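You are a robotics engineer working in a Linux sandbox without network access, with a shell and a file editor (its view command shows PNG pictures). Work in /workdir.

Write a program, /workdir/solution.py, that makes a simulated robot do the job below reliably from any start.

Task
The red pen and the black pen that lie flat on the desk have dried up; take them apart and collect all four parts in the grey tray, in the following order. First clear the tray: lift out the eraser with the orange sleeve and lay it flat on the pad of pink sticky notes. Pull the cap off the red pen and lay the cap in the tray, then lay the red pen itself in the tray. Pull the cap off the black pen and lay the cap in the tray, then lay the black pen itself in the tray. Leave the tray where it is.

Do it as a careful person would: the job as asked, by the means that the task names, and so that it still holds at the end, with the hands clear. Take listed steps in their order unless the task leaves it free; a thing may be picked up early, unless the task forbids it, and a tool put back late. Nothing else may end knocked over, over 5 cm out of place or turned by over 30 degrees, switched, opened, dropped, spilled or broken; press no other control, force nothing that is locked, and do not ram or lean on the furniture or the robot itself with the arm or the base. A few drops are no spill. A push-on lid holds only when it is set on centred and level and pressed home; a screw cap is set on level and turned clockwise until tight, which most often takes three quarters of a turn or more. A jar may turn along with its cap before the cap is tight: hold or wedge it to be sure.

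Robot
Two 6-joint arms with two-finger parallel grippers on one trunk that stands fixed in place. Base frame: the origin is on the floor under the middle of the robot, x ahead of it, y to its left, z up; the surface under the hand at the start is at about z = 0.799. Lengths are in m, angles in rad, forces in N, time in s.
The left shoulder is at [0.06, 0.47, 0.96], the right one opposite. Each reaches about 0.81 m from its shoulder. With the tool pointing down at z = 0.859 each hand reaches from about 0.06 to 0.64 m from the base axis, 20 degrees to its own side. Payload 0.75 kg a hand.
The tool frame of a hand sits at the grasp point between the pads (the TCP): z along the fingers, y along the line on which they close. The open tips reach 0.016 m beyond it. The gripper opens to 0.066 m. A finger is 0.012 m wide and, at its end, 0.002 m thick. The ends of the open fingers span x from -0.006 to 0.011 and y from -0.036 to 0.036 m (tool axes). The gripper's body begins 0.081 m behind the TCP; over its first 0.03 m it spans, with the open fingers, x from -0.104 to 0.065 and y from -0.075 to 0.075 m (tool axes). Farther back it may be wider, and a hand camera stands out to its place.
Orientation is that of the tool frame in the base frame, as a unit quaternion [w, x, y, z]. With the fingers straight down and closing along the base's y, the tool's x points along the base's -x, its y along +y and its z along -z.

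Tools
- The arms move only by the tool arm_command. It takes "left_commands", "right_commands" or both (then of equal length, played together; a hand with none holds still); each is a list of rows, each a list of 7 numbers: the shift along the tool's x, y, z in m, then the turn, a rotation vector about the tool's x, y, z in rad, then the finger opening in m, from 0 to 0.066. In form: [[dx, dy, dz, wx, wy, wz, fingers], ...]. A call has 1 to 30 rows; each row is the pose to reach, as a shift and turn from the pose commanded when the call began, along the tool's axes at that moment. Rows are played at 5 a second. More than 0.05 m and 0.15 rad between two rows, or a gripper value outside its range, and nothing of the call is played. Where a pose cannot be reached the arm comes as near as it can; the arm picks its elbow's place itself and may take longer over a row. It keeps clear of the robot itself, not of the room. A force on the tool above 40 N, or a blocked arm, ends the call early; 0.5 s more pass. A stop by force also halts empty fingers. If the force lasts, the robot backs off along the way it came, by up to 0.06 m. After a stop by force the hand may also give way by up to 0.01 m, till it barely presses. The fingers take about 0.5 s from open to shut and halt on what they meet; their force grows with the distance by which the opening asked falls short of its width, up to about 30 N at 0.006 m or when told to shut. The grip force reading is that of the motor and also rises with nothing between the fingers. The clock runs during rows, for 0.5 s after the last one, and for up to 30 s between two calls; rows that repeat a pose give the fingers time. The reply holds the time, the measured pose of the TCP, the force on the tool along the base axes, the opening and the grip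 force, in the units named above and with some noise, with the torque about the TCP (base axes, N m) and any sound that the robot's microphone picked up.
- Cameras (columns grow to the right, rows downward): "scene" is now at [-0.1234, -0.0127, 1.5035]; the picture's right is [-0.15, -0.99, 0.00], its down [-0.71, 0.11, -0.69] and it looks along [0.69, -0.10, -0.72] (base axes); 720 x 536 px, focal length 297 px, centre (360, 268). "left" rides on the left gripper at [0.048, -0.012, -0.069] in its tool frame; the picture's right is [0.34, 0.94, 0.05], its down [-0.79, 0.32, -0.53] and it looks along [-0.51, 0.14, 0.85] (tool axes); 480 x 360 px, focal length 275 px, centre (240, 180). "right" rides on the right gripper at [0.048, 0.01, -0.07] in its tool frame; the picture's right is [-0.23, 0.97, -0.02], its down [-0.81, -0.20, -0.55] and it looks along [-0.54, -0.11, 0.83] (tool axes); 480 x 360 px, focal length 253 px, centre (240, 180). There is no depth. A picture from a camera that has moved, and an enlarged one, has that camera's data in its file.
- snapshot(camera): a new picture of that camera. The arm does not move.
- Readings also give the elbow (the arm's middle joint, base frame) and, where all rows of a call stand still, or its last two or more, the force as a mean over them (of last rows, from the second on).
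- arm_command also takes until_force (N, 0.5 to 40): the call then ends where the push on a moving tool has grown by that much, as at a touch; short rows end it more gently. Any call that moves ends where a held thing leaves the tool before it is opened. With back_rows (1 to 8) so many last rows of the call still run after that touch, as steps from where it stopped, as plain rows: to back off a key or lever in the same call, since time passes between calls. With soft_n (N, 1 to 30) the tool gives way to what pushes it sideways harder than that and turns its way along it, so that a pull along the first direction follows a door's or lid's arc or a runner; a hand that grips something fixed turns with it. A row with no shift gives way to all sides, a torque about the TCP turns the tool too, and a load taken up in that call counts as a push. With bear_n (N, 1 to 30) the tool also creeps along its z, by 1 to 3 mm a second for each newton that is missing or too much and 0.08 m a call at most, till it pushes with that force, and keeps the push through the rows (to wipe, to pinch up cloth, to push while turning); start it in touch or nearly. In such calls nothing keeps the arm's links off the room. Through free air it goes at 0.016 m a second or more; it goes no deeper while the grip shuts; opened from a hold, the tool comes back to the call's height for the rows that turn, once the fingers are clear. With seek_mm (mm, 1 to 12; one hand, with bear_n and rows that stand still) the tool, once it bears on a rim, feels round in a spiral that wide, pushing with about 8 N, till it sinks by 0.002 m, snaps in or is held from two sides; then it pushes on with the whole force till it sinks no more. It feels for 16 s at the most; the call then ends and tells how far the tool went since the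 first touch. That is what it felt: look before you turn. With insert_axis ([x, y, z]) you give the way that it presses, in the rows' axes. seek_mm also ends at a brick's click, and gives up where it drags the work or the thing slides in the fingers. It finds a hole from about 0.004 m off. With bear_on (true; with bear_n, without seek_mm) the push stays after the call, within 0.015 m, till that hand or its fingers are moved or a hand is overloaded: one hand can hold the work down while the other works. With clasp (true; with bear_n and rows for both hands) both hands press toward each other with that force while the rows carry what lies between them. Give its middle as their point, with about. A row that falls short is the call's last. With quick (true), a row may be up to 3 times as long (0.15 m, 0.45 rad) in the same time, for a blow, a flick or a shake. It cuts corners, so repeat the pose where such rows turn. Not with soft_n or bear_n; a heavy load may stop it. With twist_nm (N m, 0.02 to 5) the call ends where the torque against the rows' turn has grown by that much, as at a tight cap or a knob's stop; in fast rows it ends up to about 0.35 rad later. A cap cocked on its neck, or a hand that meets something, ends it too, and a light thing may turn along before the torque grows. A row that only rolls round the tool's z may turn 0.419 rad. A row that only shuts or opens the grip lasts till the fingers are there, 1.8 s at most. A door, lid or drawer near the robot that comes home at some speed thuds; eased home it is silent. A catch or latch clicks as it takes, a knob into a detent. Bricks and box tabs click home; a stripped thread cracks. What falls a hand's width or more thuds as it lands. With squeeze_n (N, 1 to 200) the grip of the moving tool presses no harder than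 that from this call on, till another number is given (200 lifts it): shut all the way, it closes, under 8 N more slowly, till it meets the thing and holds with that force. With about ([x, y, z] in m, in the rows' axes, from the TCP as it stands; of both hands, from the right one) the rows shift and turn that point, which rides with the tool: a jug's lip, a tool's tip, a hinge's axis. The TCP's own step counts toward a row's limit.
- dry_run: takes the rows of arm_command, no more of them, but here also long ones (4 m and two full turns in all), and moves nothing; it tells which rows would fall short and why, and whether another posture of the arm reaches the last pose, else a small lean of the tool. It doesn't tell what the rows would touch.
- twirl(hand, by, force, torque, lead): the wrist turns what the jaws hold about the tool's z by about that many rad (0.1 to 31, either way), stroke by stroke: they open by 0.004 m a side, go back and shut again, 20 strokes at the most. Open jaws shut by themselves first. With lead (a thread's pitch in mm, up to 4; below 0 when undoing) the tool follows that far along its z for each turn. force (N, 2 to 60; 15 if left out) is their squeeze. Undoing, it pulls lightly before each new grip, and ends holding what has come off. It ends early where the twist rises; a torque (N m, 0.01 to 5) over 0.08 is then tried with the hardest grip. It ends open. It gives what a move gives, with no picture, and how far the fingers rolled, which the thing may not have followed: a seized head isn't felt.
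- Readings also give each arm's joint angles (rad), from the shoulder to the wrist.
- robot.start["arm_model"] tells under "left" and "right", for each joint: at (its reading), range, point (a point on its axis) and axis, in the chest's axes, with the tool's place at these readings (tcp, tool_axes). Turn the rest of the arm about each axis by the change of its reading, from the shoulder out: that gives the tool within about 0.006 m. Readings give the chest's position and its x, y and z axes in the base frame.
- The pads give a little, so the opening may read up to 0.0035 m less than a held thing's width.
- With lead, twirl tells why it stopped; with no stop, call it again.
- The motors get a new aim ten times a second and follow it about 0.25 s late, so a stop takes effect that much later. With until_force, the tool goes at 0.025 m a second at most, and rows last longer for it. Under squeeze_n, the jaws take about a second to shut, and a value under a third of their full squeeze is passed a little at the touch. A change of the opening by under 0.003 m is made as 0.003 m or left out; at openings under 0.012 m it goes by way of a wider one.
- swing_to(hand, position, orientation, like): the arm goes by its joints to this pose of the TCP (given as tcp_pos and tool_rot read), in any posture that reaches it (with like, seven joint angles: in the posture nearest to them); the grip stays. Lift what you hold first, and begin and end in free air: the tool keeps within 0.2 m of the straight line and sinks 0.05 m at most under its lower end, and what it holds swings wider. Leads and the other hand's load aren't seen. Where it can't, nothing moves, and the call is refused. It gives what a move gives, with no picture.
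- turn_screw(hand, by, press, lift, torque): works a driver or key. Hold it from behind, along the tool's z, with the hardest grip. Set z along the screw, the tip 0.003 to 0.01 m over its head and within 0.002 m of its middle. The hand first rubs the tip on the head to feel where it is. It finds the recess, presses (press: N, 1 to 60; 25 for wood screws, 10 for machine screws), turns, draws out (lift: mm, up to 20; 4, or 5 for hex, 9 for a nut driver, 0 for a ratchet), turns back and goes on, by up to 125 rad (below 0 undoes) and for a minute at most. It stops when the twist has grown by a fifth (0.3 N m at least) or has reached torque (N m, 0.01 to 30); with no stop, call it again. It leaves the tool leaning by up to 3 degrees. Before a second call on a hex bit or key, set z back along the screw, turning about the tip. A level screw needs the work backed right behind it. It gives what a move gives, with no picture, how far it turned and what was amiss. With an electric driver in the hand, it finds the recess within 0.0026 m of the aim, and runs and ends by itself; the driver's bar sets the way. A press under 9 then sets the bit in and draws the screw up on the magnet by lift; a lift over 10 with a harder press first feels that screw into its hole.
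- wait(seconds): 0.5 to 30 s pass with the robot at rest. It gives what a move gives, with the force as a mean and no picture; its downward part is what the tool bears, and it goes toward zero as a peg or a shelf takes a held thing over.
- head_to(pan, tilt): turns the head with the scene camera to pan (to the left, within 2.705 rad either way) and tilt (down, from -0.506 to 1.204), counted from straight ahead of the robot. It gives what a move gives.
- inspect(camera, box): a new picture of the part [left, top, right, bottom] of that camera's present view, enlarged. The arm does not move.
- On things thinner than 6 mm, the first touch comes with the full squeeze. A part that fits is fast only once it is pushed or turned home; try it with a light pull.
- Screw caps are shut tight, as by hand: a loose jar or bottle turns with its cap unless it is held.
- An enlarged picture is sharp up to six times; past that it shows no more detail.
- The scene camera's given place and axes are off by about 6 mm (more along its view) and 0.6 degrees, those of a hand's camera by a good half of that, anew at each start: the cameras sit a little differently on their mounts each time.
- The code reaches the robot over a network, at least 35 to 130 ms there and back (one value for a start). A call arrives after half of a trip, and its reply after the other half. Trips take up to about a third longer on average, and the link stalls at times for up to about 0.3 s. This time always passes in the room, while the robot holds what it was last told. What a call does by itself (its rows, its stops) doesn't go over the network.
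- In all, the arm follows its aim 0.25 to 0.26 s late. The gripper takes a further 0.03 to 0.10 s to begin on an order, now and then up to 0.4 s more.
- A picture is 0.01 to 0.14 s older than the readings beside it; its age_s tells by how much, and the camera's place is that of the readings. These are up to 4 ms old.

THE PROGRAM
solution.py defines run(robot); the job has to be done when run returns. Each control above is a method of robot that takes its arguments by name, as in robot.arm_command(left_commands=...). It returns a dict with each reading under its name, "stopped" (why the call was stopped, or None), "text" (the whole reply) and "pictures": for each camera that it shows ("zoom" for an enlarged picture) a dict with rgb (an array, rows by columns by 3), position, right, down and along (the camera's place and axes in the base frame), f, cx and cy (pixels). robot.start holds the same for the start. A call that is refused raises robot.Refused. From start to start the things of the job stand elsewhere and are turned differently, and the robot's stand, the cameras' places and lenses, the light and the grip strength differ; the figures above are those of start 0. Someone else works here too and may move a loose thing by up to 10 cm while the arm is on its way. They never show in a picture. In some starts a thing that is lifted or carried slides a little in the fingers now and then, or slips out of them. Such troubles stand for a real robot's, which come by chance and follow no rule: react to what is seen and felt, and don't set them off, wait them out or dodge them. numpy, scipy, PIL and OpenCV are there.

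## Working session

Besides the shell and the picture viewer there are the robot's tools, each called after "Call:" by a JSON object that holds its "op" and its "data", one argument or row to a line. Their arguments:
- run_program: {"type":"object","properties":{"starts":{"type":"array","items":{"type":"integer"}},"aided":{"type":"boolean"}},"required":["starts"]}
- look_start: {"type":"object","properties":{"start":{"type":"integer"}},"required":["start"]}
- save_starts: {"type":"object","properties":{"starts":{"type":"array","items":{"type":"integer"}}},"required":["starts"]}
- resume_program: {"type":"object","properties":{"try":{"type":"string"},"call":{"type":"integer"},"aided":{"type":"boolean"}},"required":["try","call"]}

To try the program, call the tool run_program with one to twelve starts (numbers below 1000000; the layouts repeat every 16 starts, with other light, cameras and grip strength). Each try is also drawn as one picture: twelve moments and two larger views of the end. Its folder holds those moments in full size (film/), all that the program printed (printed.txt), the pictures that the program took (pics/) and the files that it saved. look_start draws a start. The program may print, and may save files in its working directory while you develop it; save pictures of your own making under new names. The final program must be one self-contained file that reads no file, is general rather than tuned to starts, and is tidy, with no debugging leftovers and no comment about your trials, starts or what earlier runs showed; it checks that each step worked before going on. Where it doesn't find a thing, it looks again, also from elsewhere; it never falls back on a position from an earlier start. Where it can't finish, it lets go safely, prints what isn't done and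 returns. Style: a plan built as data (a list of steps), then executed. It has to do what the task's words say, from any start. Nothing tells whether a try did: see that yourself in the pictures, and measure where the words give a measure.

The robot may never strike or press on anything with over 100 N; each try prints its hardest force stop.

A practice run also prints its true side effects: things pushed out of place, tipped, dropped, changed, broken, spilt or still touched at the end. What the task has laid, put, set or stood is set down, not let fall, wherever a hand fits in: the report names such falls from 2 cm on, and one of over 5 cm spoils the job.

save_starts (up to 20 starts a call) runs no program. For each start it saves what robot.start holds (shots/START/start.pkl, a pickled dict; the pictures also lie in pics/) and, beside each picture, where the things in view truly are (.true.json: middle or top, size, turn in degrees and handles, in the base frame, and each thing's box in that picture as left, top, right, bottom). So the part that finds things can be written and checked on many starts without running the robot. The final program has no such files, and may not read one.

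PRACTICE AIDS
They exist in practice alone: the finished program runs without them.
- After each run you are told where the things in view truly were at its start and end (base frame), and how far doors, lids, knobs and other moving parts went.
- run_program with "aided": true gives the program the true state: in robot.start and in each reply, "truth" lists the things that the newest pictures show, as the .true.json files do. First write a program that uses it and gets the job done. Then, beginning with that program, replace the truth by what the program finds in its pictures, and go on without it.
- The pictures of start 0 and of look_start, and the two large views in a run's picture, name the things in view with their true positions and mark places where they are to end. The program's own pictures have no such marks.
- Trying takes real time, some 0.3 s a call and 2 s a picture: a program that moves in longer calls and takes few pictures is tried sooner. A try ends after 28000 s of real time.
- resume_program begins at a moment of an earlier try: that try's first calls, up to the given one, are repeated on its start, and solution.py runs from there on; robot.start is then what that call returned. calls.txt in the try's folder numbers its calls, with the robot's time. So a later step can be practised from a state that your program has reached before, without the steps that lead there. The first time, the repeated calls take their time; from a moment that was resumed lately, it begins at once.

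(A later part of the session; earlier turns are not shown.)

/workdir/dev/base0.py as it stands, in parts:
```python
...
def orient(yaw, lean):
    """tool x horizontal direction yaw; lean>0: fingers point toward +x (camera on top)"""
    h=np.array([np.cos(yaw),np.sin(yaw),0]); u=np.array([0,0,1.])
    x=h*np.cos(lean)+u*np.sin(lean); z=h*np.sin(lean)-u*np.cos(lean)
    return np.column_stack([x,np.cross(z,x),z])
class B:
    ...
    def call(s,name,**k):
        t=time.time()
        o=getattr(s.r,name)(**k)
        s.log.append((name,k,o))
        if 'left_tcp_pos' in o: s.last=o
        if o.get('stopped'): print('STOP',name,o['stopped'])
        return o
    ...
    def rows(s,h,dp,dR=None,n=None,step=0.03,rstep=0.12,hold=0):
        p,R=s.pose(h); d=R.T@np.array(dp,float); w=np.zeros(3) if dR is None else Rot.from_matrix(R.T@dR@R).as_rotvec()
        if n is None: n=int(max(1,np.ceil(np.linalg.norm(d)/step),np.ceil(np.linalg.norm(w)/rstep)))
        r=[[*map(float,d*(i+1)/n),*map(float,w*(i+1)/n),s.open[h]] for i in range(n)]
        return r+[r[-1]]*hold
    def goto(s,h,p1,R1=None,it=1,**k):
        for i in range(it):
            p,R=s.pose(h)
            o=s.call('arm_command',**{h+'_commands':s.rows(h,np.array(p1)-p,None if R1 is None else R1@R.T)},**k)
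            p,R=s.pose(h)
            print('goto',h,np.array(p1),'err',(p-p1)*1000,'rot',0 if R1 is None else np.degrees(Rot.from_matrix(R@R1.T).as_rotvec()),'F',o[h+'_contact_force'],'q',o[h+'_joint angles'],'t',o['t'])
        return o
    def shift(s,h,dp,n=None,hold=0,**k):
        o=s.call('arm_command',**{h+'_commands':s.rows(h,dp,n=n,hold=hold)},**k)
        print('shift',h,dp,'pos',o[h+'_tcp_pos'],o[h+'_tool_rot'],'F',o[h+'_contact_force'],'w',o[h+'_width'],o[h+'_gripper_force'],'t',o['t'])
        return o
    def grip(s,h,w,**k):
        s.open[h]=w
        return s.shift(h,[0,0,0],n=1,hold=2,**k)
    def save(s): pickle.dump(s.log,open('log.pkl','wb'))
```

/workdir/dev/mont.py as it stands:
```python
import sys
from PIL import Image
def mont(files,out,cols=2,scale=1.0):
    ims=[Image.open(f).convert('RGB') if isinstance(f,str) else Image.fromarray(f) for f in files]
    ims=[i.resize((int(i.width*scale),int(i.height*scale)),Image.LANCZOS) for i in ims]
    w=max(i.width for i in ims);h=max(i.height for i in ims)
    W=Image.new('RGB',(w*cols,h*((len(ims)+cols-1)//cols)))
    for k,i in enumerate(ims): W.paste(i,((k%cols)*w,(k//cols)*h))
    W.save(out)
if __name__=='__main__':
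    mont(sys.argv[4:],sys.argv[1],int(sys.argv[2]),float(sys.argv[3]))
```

View /tmp/a.png

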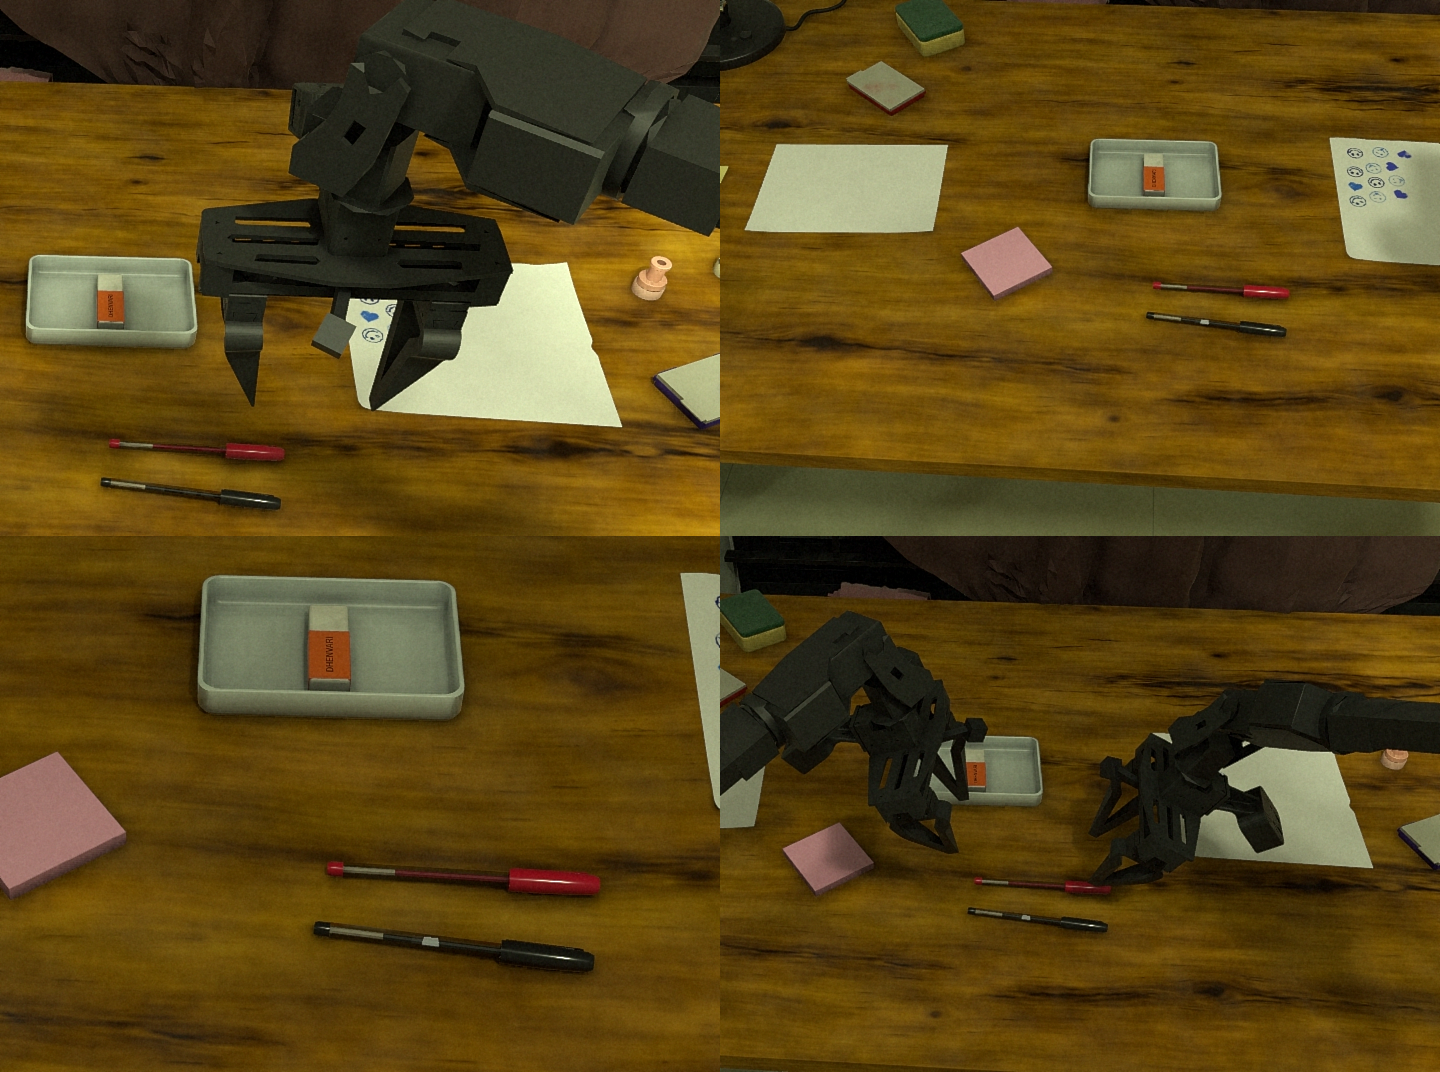

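```bash
cd /workdir; cat dev/base0.py > solution.py; cat >> solution.py <<'E'
def proj(p,P):
    d=np.array(P)-p['position']; return np.array([p['cx']+p['f']*(d@p['right'])/(d@p['along']),p['cy']+p['f']*(d@p['down'])/(d@p['along'])])
def run(robot):
    b=B(robot)
    try:
        o=b.call('head_to',pan=0.0,tilt=0.85)
        b.goto('left',[0.33,0.40,0.98],orient(np.pi-0.6,0))
        b.goto('right',[0.33,-0.40,0.98],orient(np.pi+0.6,0))
        o=b.call('snapshot',camera='scene'); sc=o['pictures']['scene']
        T={t['name']:t for t in o['truth'] if 'centre' in t}
        def zoom(P,w):
            u,v=proj(sc,P); return b.call('inspect',camera='scene',box=[int(u-w/2),int(v-w*.372),int(u+w/2),int(v+w*.372)])
        zoom([0.5,0,0.8],sc['f']*0.95)
        zoom([0.52,T['red pen']['centre'][1]+0.03,0.8],120)
        b.call('snapshot',camera='left'); b.call('snapshot',camera='right')
        z0=T['red pen']['foot_top_z'][0]
        pen=np.array(T['red pen']['centre']); cap=np.array(T['red pen cap']['centre'])
        u=(pen-cap); u[2]=0; u/=np.linalg.norm(u); yaw=np.arctan2(u[1],u[0])
        g=np.array([0.003,0,0.011])
        tray=np.array(T['eraser']['centre'])
        R=orient(np.pi+0.35,-0.7)
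        b.goto('right',tray+[0,0,0.06]-R@g,R,it=2); b.call('snapshot',camera='right'); zoom(tray,120)
        RR=orient(yaw+np.pi,-0.6); RL=orient(yaw,-0.6)
        b.open={'left':0.04,'right':0.04}
        for h,R,P in (('right',RR,cap),('left',RL,pen+0.035*u)):
            b.goto(h,P+[0,0,0.07]-R@g,R,it=2); b.call('snapshot',camera=h)
            o=b.goto(h,P+[0,0,0.025]-R@g,R,it=2); b.call('snapshot',camera=h); zoom(pen,120)
            print(o['text'][-900:] if 'short' in o['text'] or 'reach' in o['text'] else '')
            for i in range(12): b.shift(h,[0,0,-0.003])
            b.call('snapshot',camera=h); zoom(pen,120)
            for i in range(8): b.shift(h,[0,0,0.003])
            b.shift(h,[0,0,-0.03],n=6,until_force=5)
        for h in ('left','right'):
            b.grip(h,0.0); b.call('snapshot',camera=h)
        zoom(pen,120)
        o=b.call('arm_command',left_commands=b.rows('left',[0,0,0.015]),right_commands=b.rows('right',[0,0,0.015]))
        for i in range(10):
            o=b.call('arm_command',left_commands=b.rows('left',u*0.004),right_commands=b.rows('right',-u*0.004))
            print('pull',[o[h+k] for h in ('left','right') for k in ('_tcp_pos','_contact_force','_width')],o['text'].split('head pan')[1][20:],[k for k in o if 'sound' in k])
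        zoom(pen,120)
        b.call('snapshot',camera='left'); b.call('snapshot',camera='right')
        b.shift('left',[0,0,-0.015]); b.grip('left',0.02); b.shift('left',[0,0,0.05]); zoom(pen,120)
        b.call('wait',seconds=3); zoom(pen,120)
    finally:
        b.save()
E
```

```text
(no output)
```

Call:
{"op": "run_program", "data": {
  "starts": [3],
  "aided": true
}}

```text
start 3: the program ran to its end; ended at 76 s after 97 calls; force stops 0; side effects: pen red/cap is still touched; picture: runs/003_start3/film.png
truly, at the start (base frame, m): eraser middle [0.586, 0.0, 0.811], turned -11.0 degrees; pink sticky notes middle [0.489, 0.169, 0.807], turned -178.0 degrees; red pen middle [0.446, -0.061, 0.807], turned 2.0 degrees; grey stamp tray middle [0.586, 0.0, 0.812], turned -11.0 degrees; grey stamp tray top [0.586, 0.0, 0.805], turned -11.0 degrees; black pen middle [0.377, -0.046, 0.807], turned -11.0 degrees; black pen cap middle [0.367, -0.097, 0.808], turned -11.0 degrees; red pen cap middle [0.449, -0.113, 0.808], turned 2.0 degrees
truly, at the end (base frame, m): eraser middle [0.586, 0.0, 0.811], turned -11.0 degrees; pink sticky notes middle [0.489, 0.169, 0.807], turned -178.0 degrees; red pen middle [0.442, -0.025, 0.805], turned 4.0 degrees; grey stamp tray middle [0.586, 0.0, 0.812], turned -11.0 degrees; grey stamp tray top [0.586, 0.0, 0.805], turned -11.0 degrees; black pen middle [0.377, -0.046, 0.807], turned -11.0 degrees; red pen cap middle [0.449, -0.152, 0.812], turned 5.0 degrees; black pen cap middle [0.367, -0.097, 0.808], turned -11.0 degrees; stamped sheet middle [0.578, -0.315, 0.802], its own corners [[0.483, -0.206, 0.804], [0.473, -0.419, 0.802], [0.677, -0.426, 0.805], [0.683, -0.212, 0.802]], 100%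 lying open; cream stamp middle [0.618, -0.469, 0.82], turned 117.0 degrees; cream stamp cap middle [0.618, -0.469, 0.807], turned 117.0 degrees; blank white sheet middle [0.567, 0.358, 0.802], its own corners [[0.488, 0.46, 0.804], [0.497, 0.25, 0.805], [0.645, 0.257, 0.802], [0.636, 0.466, 0.802]], 100% lying open; violet ink pad lid middle [0.475, -0.528, 0.813], turned to -0.0 degrees (shut 0.0, open 178.0); violet ink pad middle [0.476, -0.529, 0.806], turned -55.0 degrees
truly, parts that move: red ink pad lid turns from 0 (shut) to 178 (open) degrees: -0 at the start, -0 to -0 on the way, -0 at the end; violet ink pad lid turns from 0 (shut) to 178 (open) degrees: -0 at the start, -0 to -0 on the way, -0 at the end
7 t 54.2
shift left [0, 0, 0.003] pos [0.4446, -0.0238, 0.8221] [0.221, 0.654, 0.694, -0.204] F [-2.4, 3.2, 2.9] w 0.0406 1.1 t 55.0
shift left [0, 0, 0.003] pos [0.4441, -0.0234, 0.8221] [0.219, 0.655, 0.693, -0.203] F [0.2, -0.2, 0.9] w 0.0406 2.2 t 55.7
shift left [0, 0, 0.003] pos [0.4438, -0.023, 0.8223] [0.215, 0.657, 0.694, -0.203] F [-3.4, 3.4, 1.0] w 0.0406 1.6 t 56.5
STOP arm_command stopped in row 4 (left hand): the force on the tool changed by as much as was asked; the commanded pose now lies on the row's line, as far along as the tool got
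shift left [0, 0, -0.03] pos [0.444, -0.0234, 0.8223] [0.217, 0.656, 0.694, -0.203] F [-0.2, -0.2, -0.1] w 0.0403 0.3 t 57.9
shift left [0, 0, 0] pos [0.4446, -0.0227, 0.822] [0.216, 0.657, 0.694, -0.202] F [-0.4, 0.6, -0.3] w 0.0066 28.2 t 59.6
shift right [0, 0, 0] pos [0.4514, -0.1177, 0.8213] [-0.203, 0.69, -0.661, -0.215] F [-2.8, -1.4, 0.6] w 0.0123 28.6 t 61.0
pull [[0.4386, -0.0233, 0.8252], [18.3, -23.1, -5.9], 0.0066, [0.4462, -0.1176, 0.8241], [11.0, 12.0, -8.2], 0.0123]  []
pull [[0.4371, -0.022, 0.8279], [19.6, -25.6, -6.2], 0.0066, [0.4452, -0.1169, 0.8271], [12.7, 15.9, -8.7], 0.0123]  []
pull [[0.4356, -0.0216, 0.8299], [20.7, -29.9, -4.8], 0.0066, [0.4439, -0.1161, 0.8288], [12.5, 19.7, -7.9], 0.0123]  []
pull [[0.441, -0.0081, 0.8224], [17.2, -17.5, -7.0], 0.0066, [0.45, -0.1317, 0.8248], [14.6, 9.3, -6.7], 0.0123] 
heard: pop []
pull [[0.4397, -0.0031, 0.8223], [18.9, -18.5, -6.3], 0.0066, [0.4504, -0.1362, 0.8252], [14.6, 10.0, -8.1], 0.0123]  []
pull [[0.4391, 0.0012, 0.8225], [17.6, -18.8, -7.0], 0.0066, [0.4504, -0.1407, 0.8252], [15.0, 9.4, -8.0], 0.0123]  []
pull [[0.4392, 0.0044, 0.8222], [18.7, -17.2, -6.5], 0.0066, [0.4512, -0.1451, 0.8249], [14.7, 8.3, -8.5], 0.0123]  []
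pull [[0.4385, 0.0081, 0.8222], [18.2, -17.2, -6.1], 0.0066, [0.4514, -0.1491, 0.8247], [14.8, 9.1, -8.8], 0.0123]  []
pull [[0.4382, 0.0131, 0.8225], [17.1, -16.2, -7.1], 0.0066, [0.4519, -0.1525, 0.8251], [13.4, 8.3, -8.1], 0.0123]  []
pull [[0.4389, 0.0163, 0.8224], [18.9, -16.7, -6.6], 0.0066, [0.4522, -0.1555, 0.8252], [14.5, 8.3, -8.5], 0.0123]  []
shift left [0, 0, -0.015] pos [0.442, 0.0138, 0.8237] [0.215, 0.658, 0.692, -0.203] F [9.7, -7.7, 1.5] w 0.0066 28.1 t 70.6
shift left [0, 0, 0] pos [0.4416, 0.0138, 0.8222] [0.218, 0.656, 0.693, -0.205] F [6.6, -6.0, 0.7] w 0.0196 0.1 t 71.8
shift left [0, 0, 0.05] pos [0.4386, 0.0191, 0.8525] [0.201, 0.655, 0.699, -0.204] F [-3.2, 1.3, -9.3] w 0.0196 0.0 t 72.8
```

```bash
cd /workdir; d=$(ls -d runs/* | tail -1); echo $d; cut -c1-220 $d/printed.txt | head -64; ls $d/pics/*.png
```

```text
runs/003_start3
goto left [0.33 0.4  0.98] err [ 2.3 -3.1 -2.1] rot [-0.5555  0.5318  0.0456] F [12.8, -3.4, 4.1] q [0.253, -0.208, 0.0, 2.077, 0.014, 1.279, -0.351] t 4.1
goto right [ 0.33 -0.4   0.98] err [ 1.4  0.7 -3.2] rot [ 0.5634  0.8943 -0.0456] F [13.1, 4.1, 2.7] q [0.244, -0.208, 0.0, 2.08, 0.014, 1.281, -0.36] t 7.0
goto right [ 0.5815 -0.0016  0.8813] err [-2.0986 -2.1569  5.6541] rot [-0.4551 -0.2678  0.1263] F [-19.4, -21.8, -0.9] q [0.817, 0.986, 0.0, 0.707, -0.405, 0.846, 0.637] t 11.1
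goto right [ 0.5815 -0.0016  0.8813] err [1.0014 0.9431 0.1541] rot [-0.2727 -0.4541  0.0453] F [-22.6, -25.3, 0.2] q [0.817, 1.016, 0.0, 0.667, -0.407, 0.85, 0.637] t 11.9
goto right [ 0.4492 -0.1167  0.8888] err [  0.6849   1.2289 -18.3726] rot [-0.2554  1.0315 -0.3502] F [16.3, 9.9, -6.6] q [0.548, 0.546, 0.0, 1.548, 0.703, 0.885, -1.482] t 14.8
goto right [ 0.4492 -0.1167  0.8888] err [-1.0151 -0.7711  0.1274] rot [0.1773 0.2859 0.1775] F [15.2, 9.9, -5.6] q [0.545, 0.506, 0.0, 1.552, 0.693, 0.908, -1.475] t 15.8
goto right [ 0.4492 -0.1167  0.8438] err [ 2.1849  0.9289 23.4274] rot [ 1.0791 -1.6545  0.5017] F [4.0, 1.6, 6.3] q [0.545, 0.539, 0.0, 1.581, 0.744, 0.836, -1.564] t 16.8
goto right [ 0.4492 -0.1167  0.8438] err [ 1.9849 -0.7711 -1.0726] rot [ 0.0363 -0.194  -0.477 ] F [-3.3, -1.9, 3.9] q [0.545, 0.586, 0.0, 1.585, 0.754, 0.812, -1.569] t 17.6

shift right [0, 0, -0.003] pos [0.4502, -0.118, 0.8381] [-0.201, 0.692, -0.659, -0.215] F [-5.7, -3.9, 4.8] w 0.0399 0.1 t 18.5
shift right [0, 0, -0.003] pos [0.4504, -0.1176, 0.8368] [-0.202, 0.693, -0.658, -0.215] F [-0.5, -2.1, 5.4] w 0.0399 0.0 t 19.3
shift right [0, 0, -0.003] pos [0.4506, -0.1175, 0.834] [-0.202, 0.693, -0.658, -0.215] F [-0.6, -2.1, 5.3] w 0.0399 0.0 t 20.0
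shift right [0, 0, -0.003] pos [0.4514, -0.117, 0.8317] [-0.203, 0.693, -0.658, -0.214] F [2.6, 1.3, 5.5] w 0.0399 0.2 t 20.8
shift right [0, 0, -0.003] pos [0.4513, -0.1174, 0.8277] [-0.202, 0.693, -0.657, -0.215] F [0.1, -0.7, 4.9] w 0.0399 0.1 t 21.6
shift right [0, 0, -0.003] pos [0.4514, -0.1175, 0.8252] [-0.204, 0.693, -0.658, -0.214] F [3.5, 0.3, 5.2] w 0.0399 0.0 t 22.4
shift right [0, 0, -0.003] pos [0.4514, -0.1174, 0.8216] [-0.204, 0.693, -0.658, -0.214] F [4.4, 0.5, 5.3] w 0.0399 0.1 t 23.1
shift right [0, 0, -0.003] pos [0.4515, -0.1173, 0.8212] [-0.206, 0.693, -0.657, -0.214] F [3.5, -0.8, 11.0] w 0.0403 0.2 t 23.9
shift right [0, 0, -0.003] pos [0.4517, -0.1173, 0.8211] [-0.206, 0.693, -0.657, -0.214] F [-1.2, -4.3, 13.0] w 0.0406 1.4 t 24.7
shift right [0, 0, -0.003] pos [0.452, -0.1173, 0.8211] [-0.208, 0.693, -0.656, -0.215] F [1.9, -4.5, 15.9] w 0.0409 2.7 t 25.4
shift right [0, 0, -0.003] pos [0.4525, -0.1172, 0.8211] [-0.209, 0.692, -0.656, -0.216] F [-1.9, -7.9, 19.7] w 0.0413 3.2 t 26.2
shift right [0, 0, -0.003] pos [0.4527, -0.1172, 0.821] [-0.209, 0.692, -0.656, -0.216] F [-4.5, -10.7, 21.9] w 0.0416 4.7 t 27.0
shift right [0, 0, 0.003] pos [0.4527, -0.1172, 0.821] [-0.209, 0.692, -0.656, -0.216] F [-5.7, -9.4, 20.9] w 0.0416 4.4 t 27.9
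shift right [0, 0, 0.003] pos [0.4527, -0.1173, 0.821] [-0.208, 0.691, -0.657, -0.217] F [-5.3, -8.3, 16.8] w 0.0416 4.2 t 28.7
shift right [0, 0, 0.003] pos [0.4526, -0.1174, 0.8209] [-0.208, 0.689, -0.66, -0.217] F [-4.1, -7.4, 14.3] w 0.0413 3.5 t 29.4
shift right [0, 0, 0.003] pos [0.4524, -0.1175, 0.8209] [-0.206, 0.687, -0.661, -0.218] F [-2.0, -5.7, 10.9] w 0.0409 2.3 t 30.2
shift right [0, 0, 0.003] pos [0.4522, -0.1175, 0.8209] [-0.205, 0.686, -0.663, -0.218] F [-4.0, -6.3, 8.0] w 0.0403 1.4 t 31.0
shift right [0, 0, 0.003] pos [0.4521, -0.1175, 0.8209] [-0.205, 0.686, -0.663, -0.217] F [-0.7, -3.5, 4.4] w 0.0403 1.5 t 31.7
shift right [0, 0, 0.003] pos [0.452, -0.1175, 0.821] [-0.204, 0.687, -0.663, -0.216] F [0.9, -0.1, 0.1] w 0.0403 0.3 t 32.5
shift right [0, 0, 0.003] pos [0.4513, -0.1176, 0.821] [-0.202, 0.688, -0.663, -0.215] F [0.5, 0.2, -1.6] w 0.0406 1.6 t 33.3
STOP arm_command stopped in row 3 (right hand): the force on the tool changed by as much as was asked; the commanded pose now lies on the row's line, as far along as the tool got
shift right [0, 0, -0.03] pos [0.451, -0.1175, 0.8212] [-0.203, 0.691, -0.66, -0.215] F [-4.5, -1.6, -0.9] w 0.0399 0.0 t 34.5
goto left [ 0.4438 -0.0223  0.8878] err [-0.169   4.6292 -3.3726] rot [ 0.8181 -0.0785  0.2087] F [-19.0, 17.4, -0.6] q [0.787, 0.744, 0.0, 1.133, 0.496, 0.867, -0.972] t 38.2
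goto left [ 0.4438 -0.0223  0.8878] err [ 1.431  -0.4708  0.1274] rot [ 0.0727 -0.0704  0.0282] F [-18.2, 18.7, -0.2] q [0.787, 0.756, 0.0, 1.101, 0.504, 0.88, -0.972] t 39.0
goto left [ 0.4438 -0.0223  0.8428] err [ 2.831  -4.2708  6.3274] rot [-0.6867 -0.3964 -0.1316] F [5.2, -4.3, 5.1] q [0.789, 0.815, 0.0, 1.131, 0.559, 0.792, -1.044] t 40.0
goto left [ 0.4438 -0.0223  0.8428] err [-1.069  -0.3708 -3.2726] rot [-0.0099  0.1116 -0.199 ] F [6.4, -6.3, 3.8] q [0.789, 0.817, 0.0, 1.157, 0.564, 0.782, -1.054] t 40.8

shift left [0, 0, -0.003] pos [0.4431, -0.0231, 0.8396] [0.216, 0.657, 0.693, -0.203] F [4.7, -4.2, 5.4] w 0.0399 0.1 t 41.7
shift left [0, 0, -0.003] pos [0.4436, -0.0233, 0.838] [0.216, 0.656, 0.693, -0.204] F [4.5, -4.5, 6.2] w 0.0399 0.0 t 42.5
shift left [0, 0, -0.003] pos [0.4432, -0.0232, 0.8348] [0.216, 0.656, 0.693, -0.204] F [5.3, -4.6, 5.5] w 0.0399 0.1 t 43.2
shift left [0, 0, -0.003] pos [0.4427, -0.0228, 0.8318] [0.216, 0.657, 0.693, -0.204] F [4.6, -5.2, 5.8] w 0.0399 0.1 t 44.0
shift left [0, 0, -0.003] pos [0.4422, -0.0224, 0.8276] [0.214, 0.657, 0.693, -0.204] F [-0.9, 1.5, 4.7] w 0.0399 0.1 t 44.8
shift left [0, 0, -0.003] pos [0.4426, -0.0223, 0.824] [0.214, 0.657, 0.694, -0.204] F [0.5, 0.0, 5.1] w 0.0399 0.0 t 45.6
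shift left [0, 0, -0.003] pos [0.4426, -0.0228, 0.8222] [0.214, 0.657, 0.694, -0.204] F [-2.1, 2.1, 5.8] w 0.0399 0.1 t 46.3
shift left [0, 0, -0.003] pos [0.443, -0.0232, 0.8221] [0.216, 0.656, 0.694, -0.204] F [-6.3, 8.6, 10.3] w 0.0395 0.1 t 47.1
shift left [0, 0, -0.003] pos [0.4435, -0.0234, 0.8221] [0.218, 0.656, 0.693, -0.204] F [-4.5, 5.3, 9.8] w 0.0395 0.0 t 47.9
shift left [0, 0, -0.003] pos [0.444, -0.0239, 0.822] [0.22, 0.655, 0.693, -0.205] F [-6.5, 8.0, 12.1] w 0.0395 0.0 t 48.6
shift left [0, 0, -0.003] pos [0.4445, -0.0239, 0.822] [0.221, 0.655, 0.693, -0.205] F [-2.3, 5.4, 13.2] w 0.0403 1.3 t 49.4
shift left [0, 0, -0.003] pos [0.4448, -0.024, 0.8219] [0.222, 0.655, 0.692, -0.206] F [-2.0, 6.8, 16.6] w 0.0406 1.8 t 50.2
shift left [0, 0, 0.003] pos [0.4448, -0.024, 0.8219] [0.222, 0.655, 0.692, -0.206] F [-5.0, 9.6, 15.0] w 0.0406 1.6 t 51.1
shift left [0, 0, 0.003] pos [0.4448, -0.024, 0.8219] [0.222, 0.655, 0.692, -0.206] F [-4.6, 8.7, 12.6] w 0.0406 2.4 t 51.9
shift left [0, 0, 0.003] pos [0.4448, -0.0239, 0.8219] [0.222, 0.655, 0.692, -0.206] F [-6.2, 7.5, 10.4] w 0.0406 1.7 t 52.6
shift left [0, 0, 0.003] pos [0.4447, -0.0238, 0.822] [0.222, 0.655, 0.692, -0.206] F [-4.0, 6.4, 6.8] w 0.0406 2.4 t 53.4
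shift left [0, 0, 0.003] pos [0.4447, -0.0238, 0.822] [0.221, 0.655, 0.693, -0.205] F [-5.4, 5.2, 5.5] w 0.0406 1.7 t 54.2
shift left [0, 0, 0.003] pos [0.4446, -0.0238, 0.8221] [0.221, 0.654, 0.694, -0.204] F [-2.4, 3.2, 2.9] w 0.0406 1.1 t 55.0
shift left [0, 0, 0.003] pos [0.4441, -0.0234, 0.8221] [0.219, 0.655, 0.693, -0.203] F [0.2, -0.2, 0.9] w 0.0406 2.2 t 55.7
shift left [0, 0, 0.003] pos [0.4438, -0.023, 0.8223] [0.215, 0.657, 0.694, -0.203] F [-3.4, 3.4, 1.0] w 0.0406 1.6 t 56.5
STOP arm_command stopped in row 4 (left hand): the force on the tool changed by as much as was asked; the commanded pose now lies on the row's line, as far along as the tool got
shift left [0, 0, -0.03] pos [0.444, -0.0234, 0.8223] [0.217, 0.656, 0.694, -0.203] F [-0.2, -0.2, -0.1] w 0.0403 0.3 t 57.9
shift left [0, 0, 0] pos [0.4446, -0.0227, 0.822] [0.216, 0.657, 0.694, -0.202] F [-0.4, 0.6, -0.3] w 0.0066 28.2 t 59.6
shift right [0, 0, 0] pos [0.4514, -0.1177, 0.8213] [-0.203, 0.69, -0.661, -0.215] F [-2.8, -1.4, 0.6] w 0.0123 28.6 t 61.0
pull [[0.4386, -0.0233, 0.8252], [18.3, -23.1, -5.9], 0.0066, [0.4462, -0.1176, 0.8241], [11.0, 12.0, -8.2], 0.0123]  []
pull [[0.4371, -0.022, 0.8279], [19.6, -25.6, -6.2], 0.0066, [0.4452, -0.1169, 0.8271], [12.7, 15.9, -8.7], 0.0123]  []
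pull [[0.4356, -0.0216, 0.8299], [20.7, -29.9, -4.8], 0.0066, [0.4439, -0.1161, 0.8288], [12.5, 19.7, -7.9], 0.0123]  []
pull [[0.441, -0.0081, 0.8224], [17.2, -17.5, -7.0], 0.0066, [0.45, -0.1317, 0.8248], [14.6, 9.3, -6.7], 0.0123] 
runs/003_start3/pics/000_left.png
runs/003_start3/pics/000_right.png
runs/003_start3/pics/000_scene.png
runs/003_start3/pics/005_scene.png
runs/003_start3/pics/006_zoom.png
runs/003_start3/pics/007_zoom.png
runs/003_start3/pics/008_left.png
runs/003_start3/pics/009_right.png
runs/003_start3/pics/012_right.png
runs/003_start3/pics/013_zoom.png
runs/003_start3/pics/017_right.png
runs/003_start3/pics/020_right.png
runs/003_start3/pics/021_zoom.png
runs/003_start3/pics/036_right.png
runs/003_start3/pics/037_zoom.png
runs/003_start3/pics/051_left.png
runs/003_start3/pics/054_left.png
runs/003_start3/pics/055_zoom.png
runs/003_start3/pics/070_left.png
runs/003_start3/pics/071_zoom.png
runs/003_start3/pics/084_left.png
runs/003_start3/pics/086_right.png
runs/003_start3/pics/087_zoom.png
runs/003_start3/pics/100_zoom.png
runs/003_start3/pics/101_left.png
runs/003_start3/pics/102_right.png
runs/003_start3/pics/107_zoom.png
runs/003_start3/pics/110_zoom.png
```

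```bash
cd /workdir/runs/003_start3/pics; python3 /workdir/dev/mont.py /tmp/a.png 3 0.7 013_zoom.png 012_right.png 020_right.png 087_zoom.png 084_left.png 086_right.png 100_zoom.png 101_left.png 110_zoom.png
```

```text
(no output)
```

View /tmp/a.png

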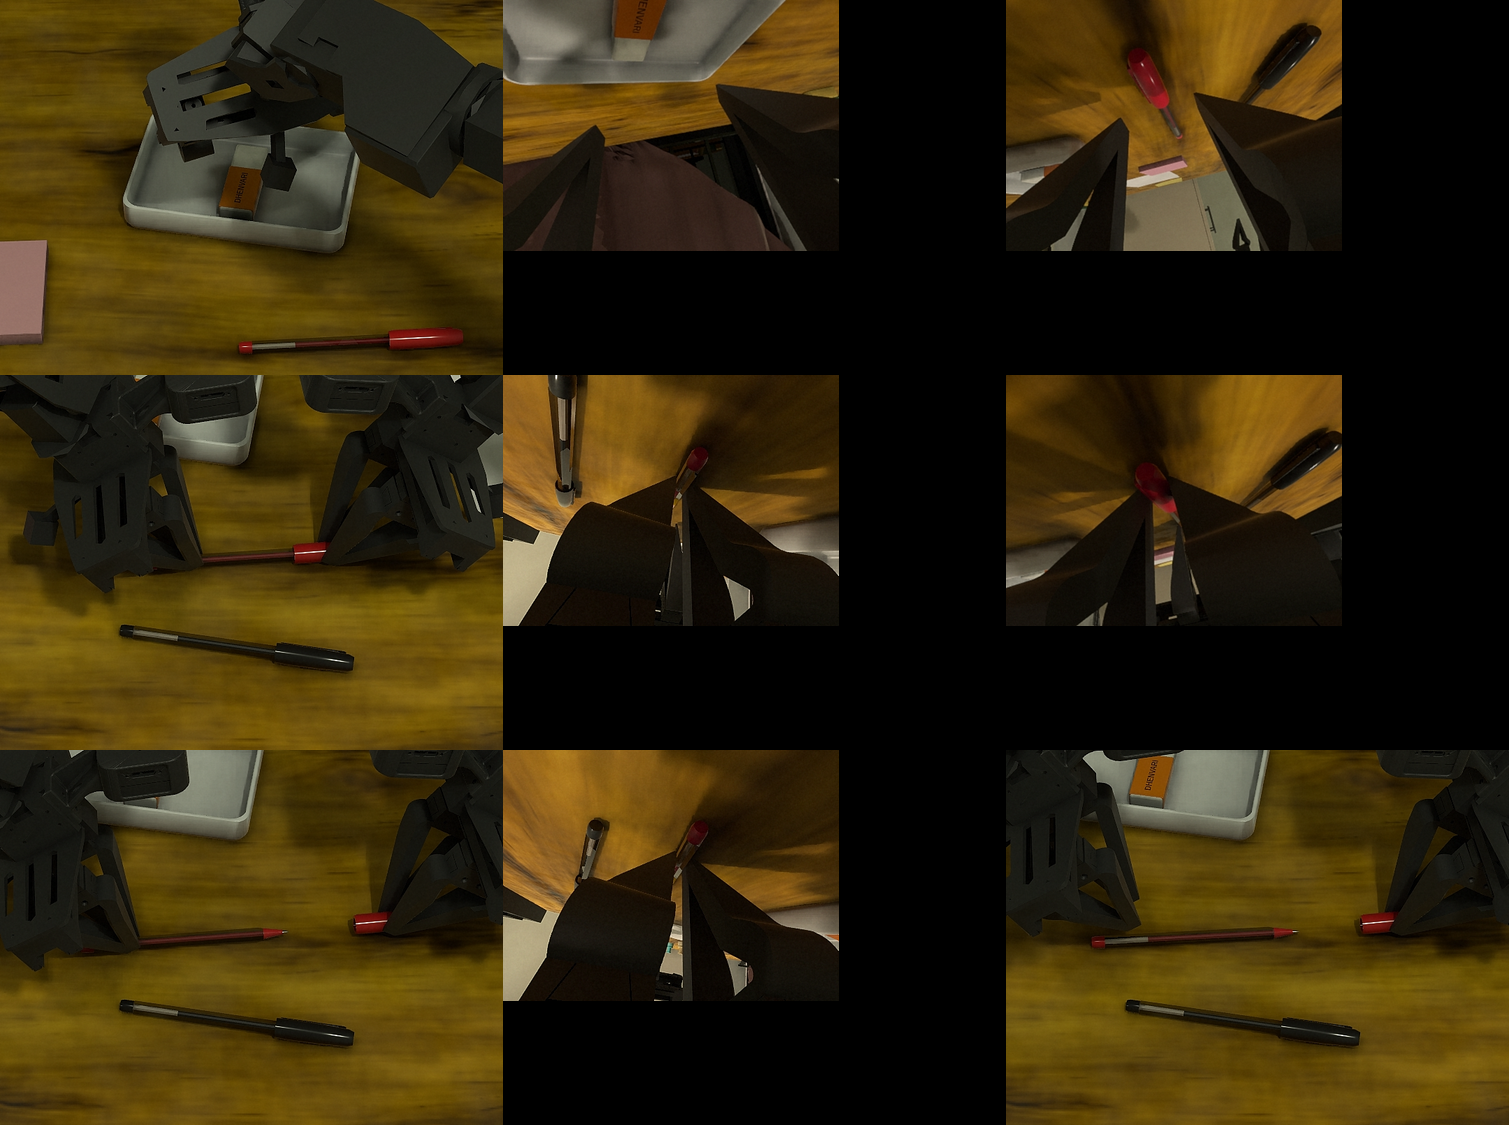

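```bash
cd /workdir; cat dev/base0.py > solution.py; cat >> solution.py <<'E'
def proj(p,P):
    d=np.array(P)-p['position']; return np.array([p['cx']+p['f']*(d@p['right'])/(d@p['along']),p['cy']+p['f']*(d@p['down'])/(d@p['along'])])
def print(*a,**k): pass
def run(robot):
    b=B(robot)
    try:
        o=b.call('head_to',pan=0.0,tilt=0.85)
        b.goto('left',[0.22,0.50,1.05],orient(np.pi,0))
        b.goto('right',[0.22,-0.50,1.05],orient(np.pi,0))
        o=b.call('snapshot',camera='scene'); sc=o['pictures']['scene']
        def zoom(P,w):
            u,v=proj(sc,P); return b.call('inspect',camera='scene',box=[int(u-w/2),int(v-w*.372),int(u+w/2),int(v+w*.372)])
        zoom([0.52,0,0.8],sc['f']*0.95)
        zoom([0.50,0,0.8],sc['f']*0.55)
        for h,s in (('left',1),('right',-1)):
            for P,yaw,lean,w in (([0.40,0.25,0.98],-0.6,0,.066),([0.45,0.05,0.92],-0.6,0,.066),([0.40,0.05,0.88],-1.57,0.6,.04),([0.40,0.05,0.85],-1.57,0.6,.04),([0.40,-0.05,0.86],-1.3,0.6,.02),([0.48,0.05,0.86],-1.8,0.6,0),
                               ([0.58,0.02,0.90],-1.2,0.68,.04),([0.58,0.02,0.90],-0.7,0.68,.066),([0.58,0.02,0.90],-0.3,0.68,.04),([0.50,0.05,0.90],-0.3,0.68,.04),([0.40,0.2,0.88],-0.7,0.68,.066)):
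                b.open[h]=w
                b.goto(h,np.array(P)*[1,s,1],orient(np.pi+s*yaw,-lean),it=2); b.call('snapshot',camera=h)
                if P[2]==0.85: zoom(np.array(P)*[1,s,1],120)
            b.goto(h,[0.28,0.50*s,1.05],orient(np.pi,0))
    finally:
        b.save()
E
```

```text
(no output)
```

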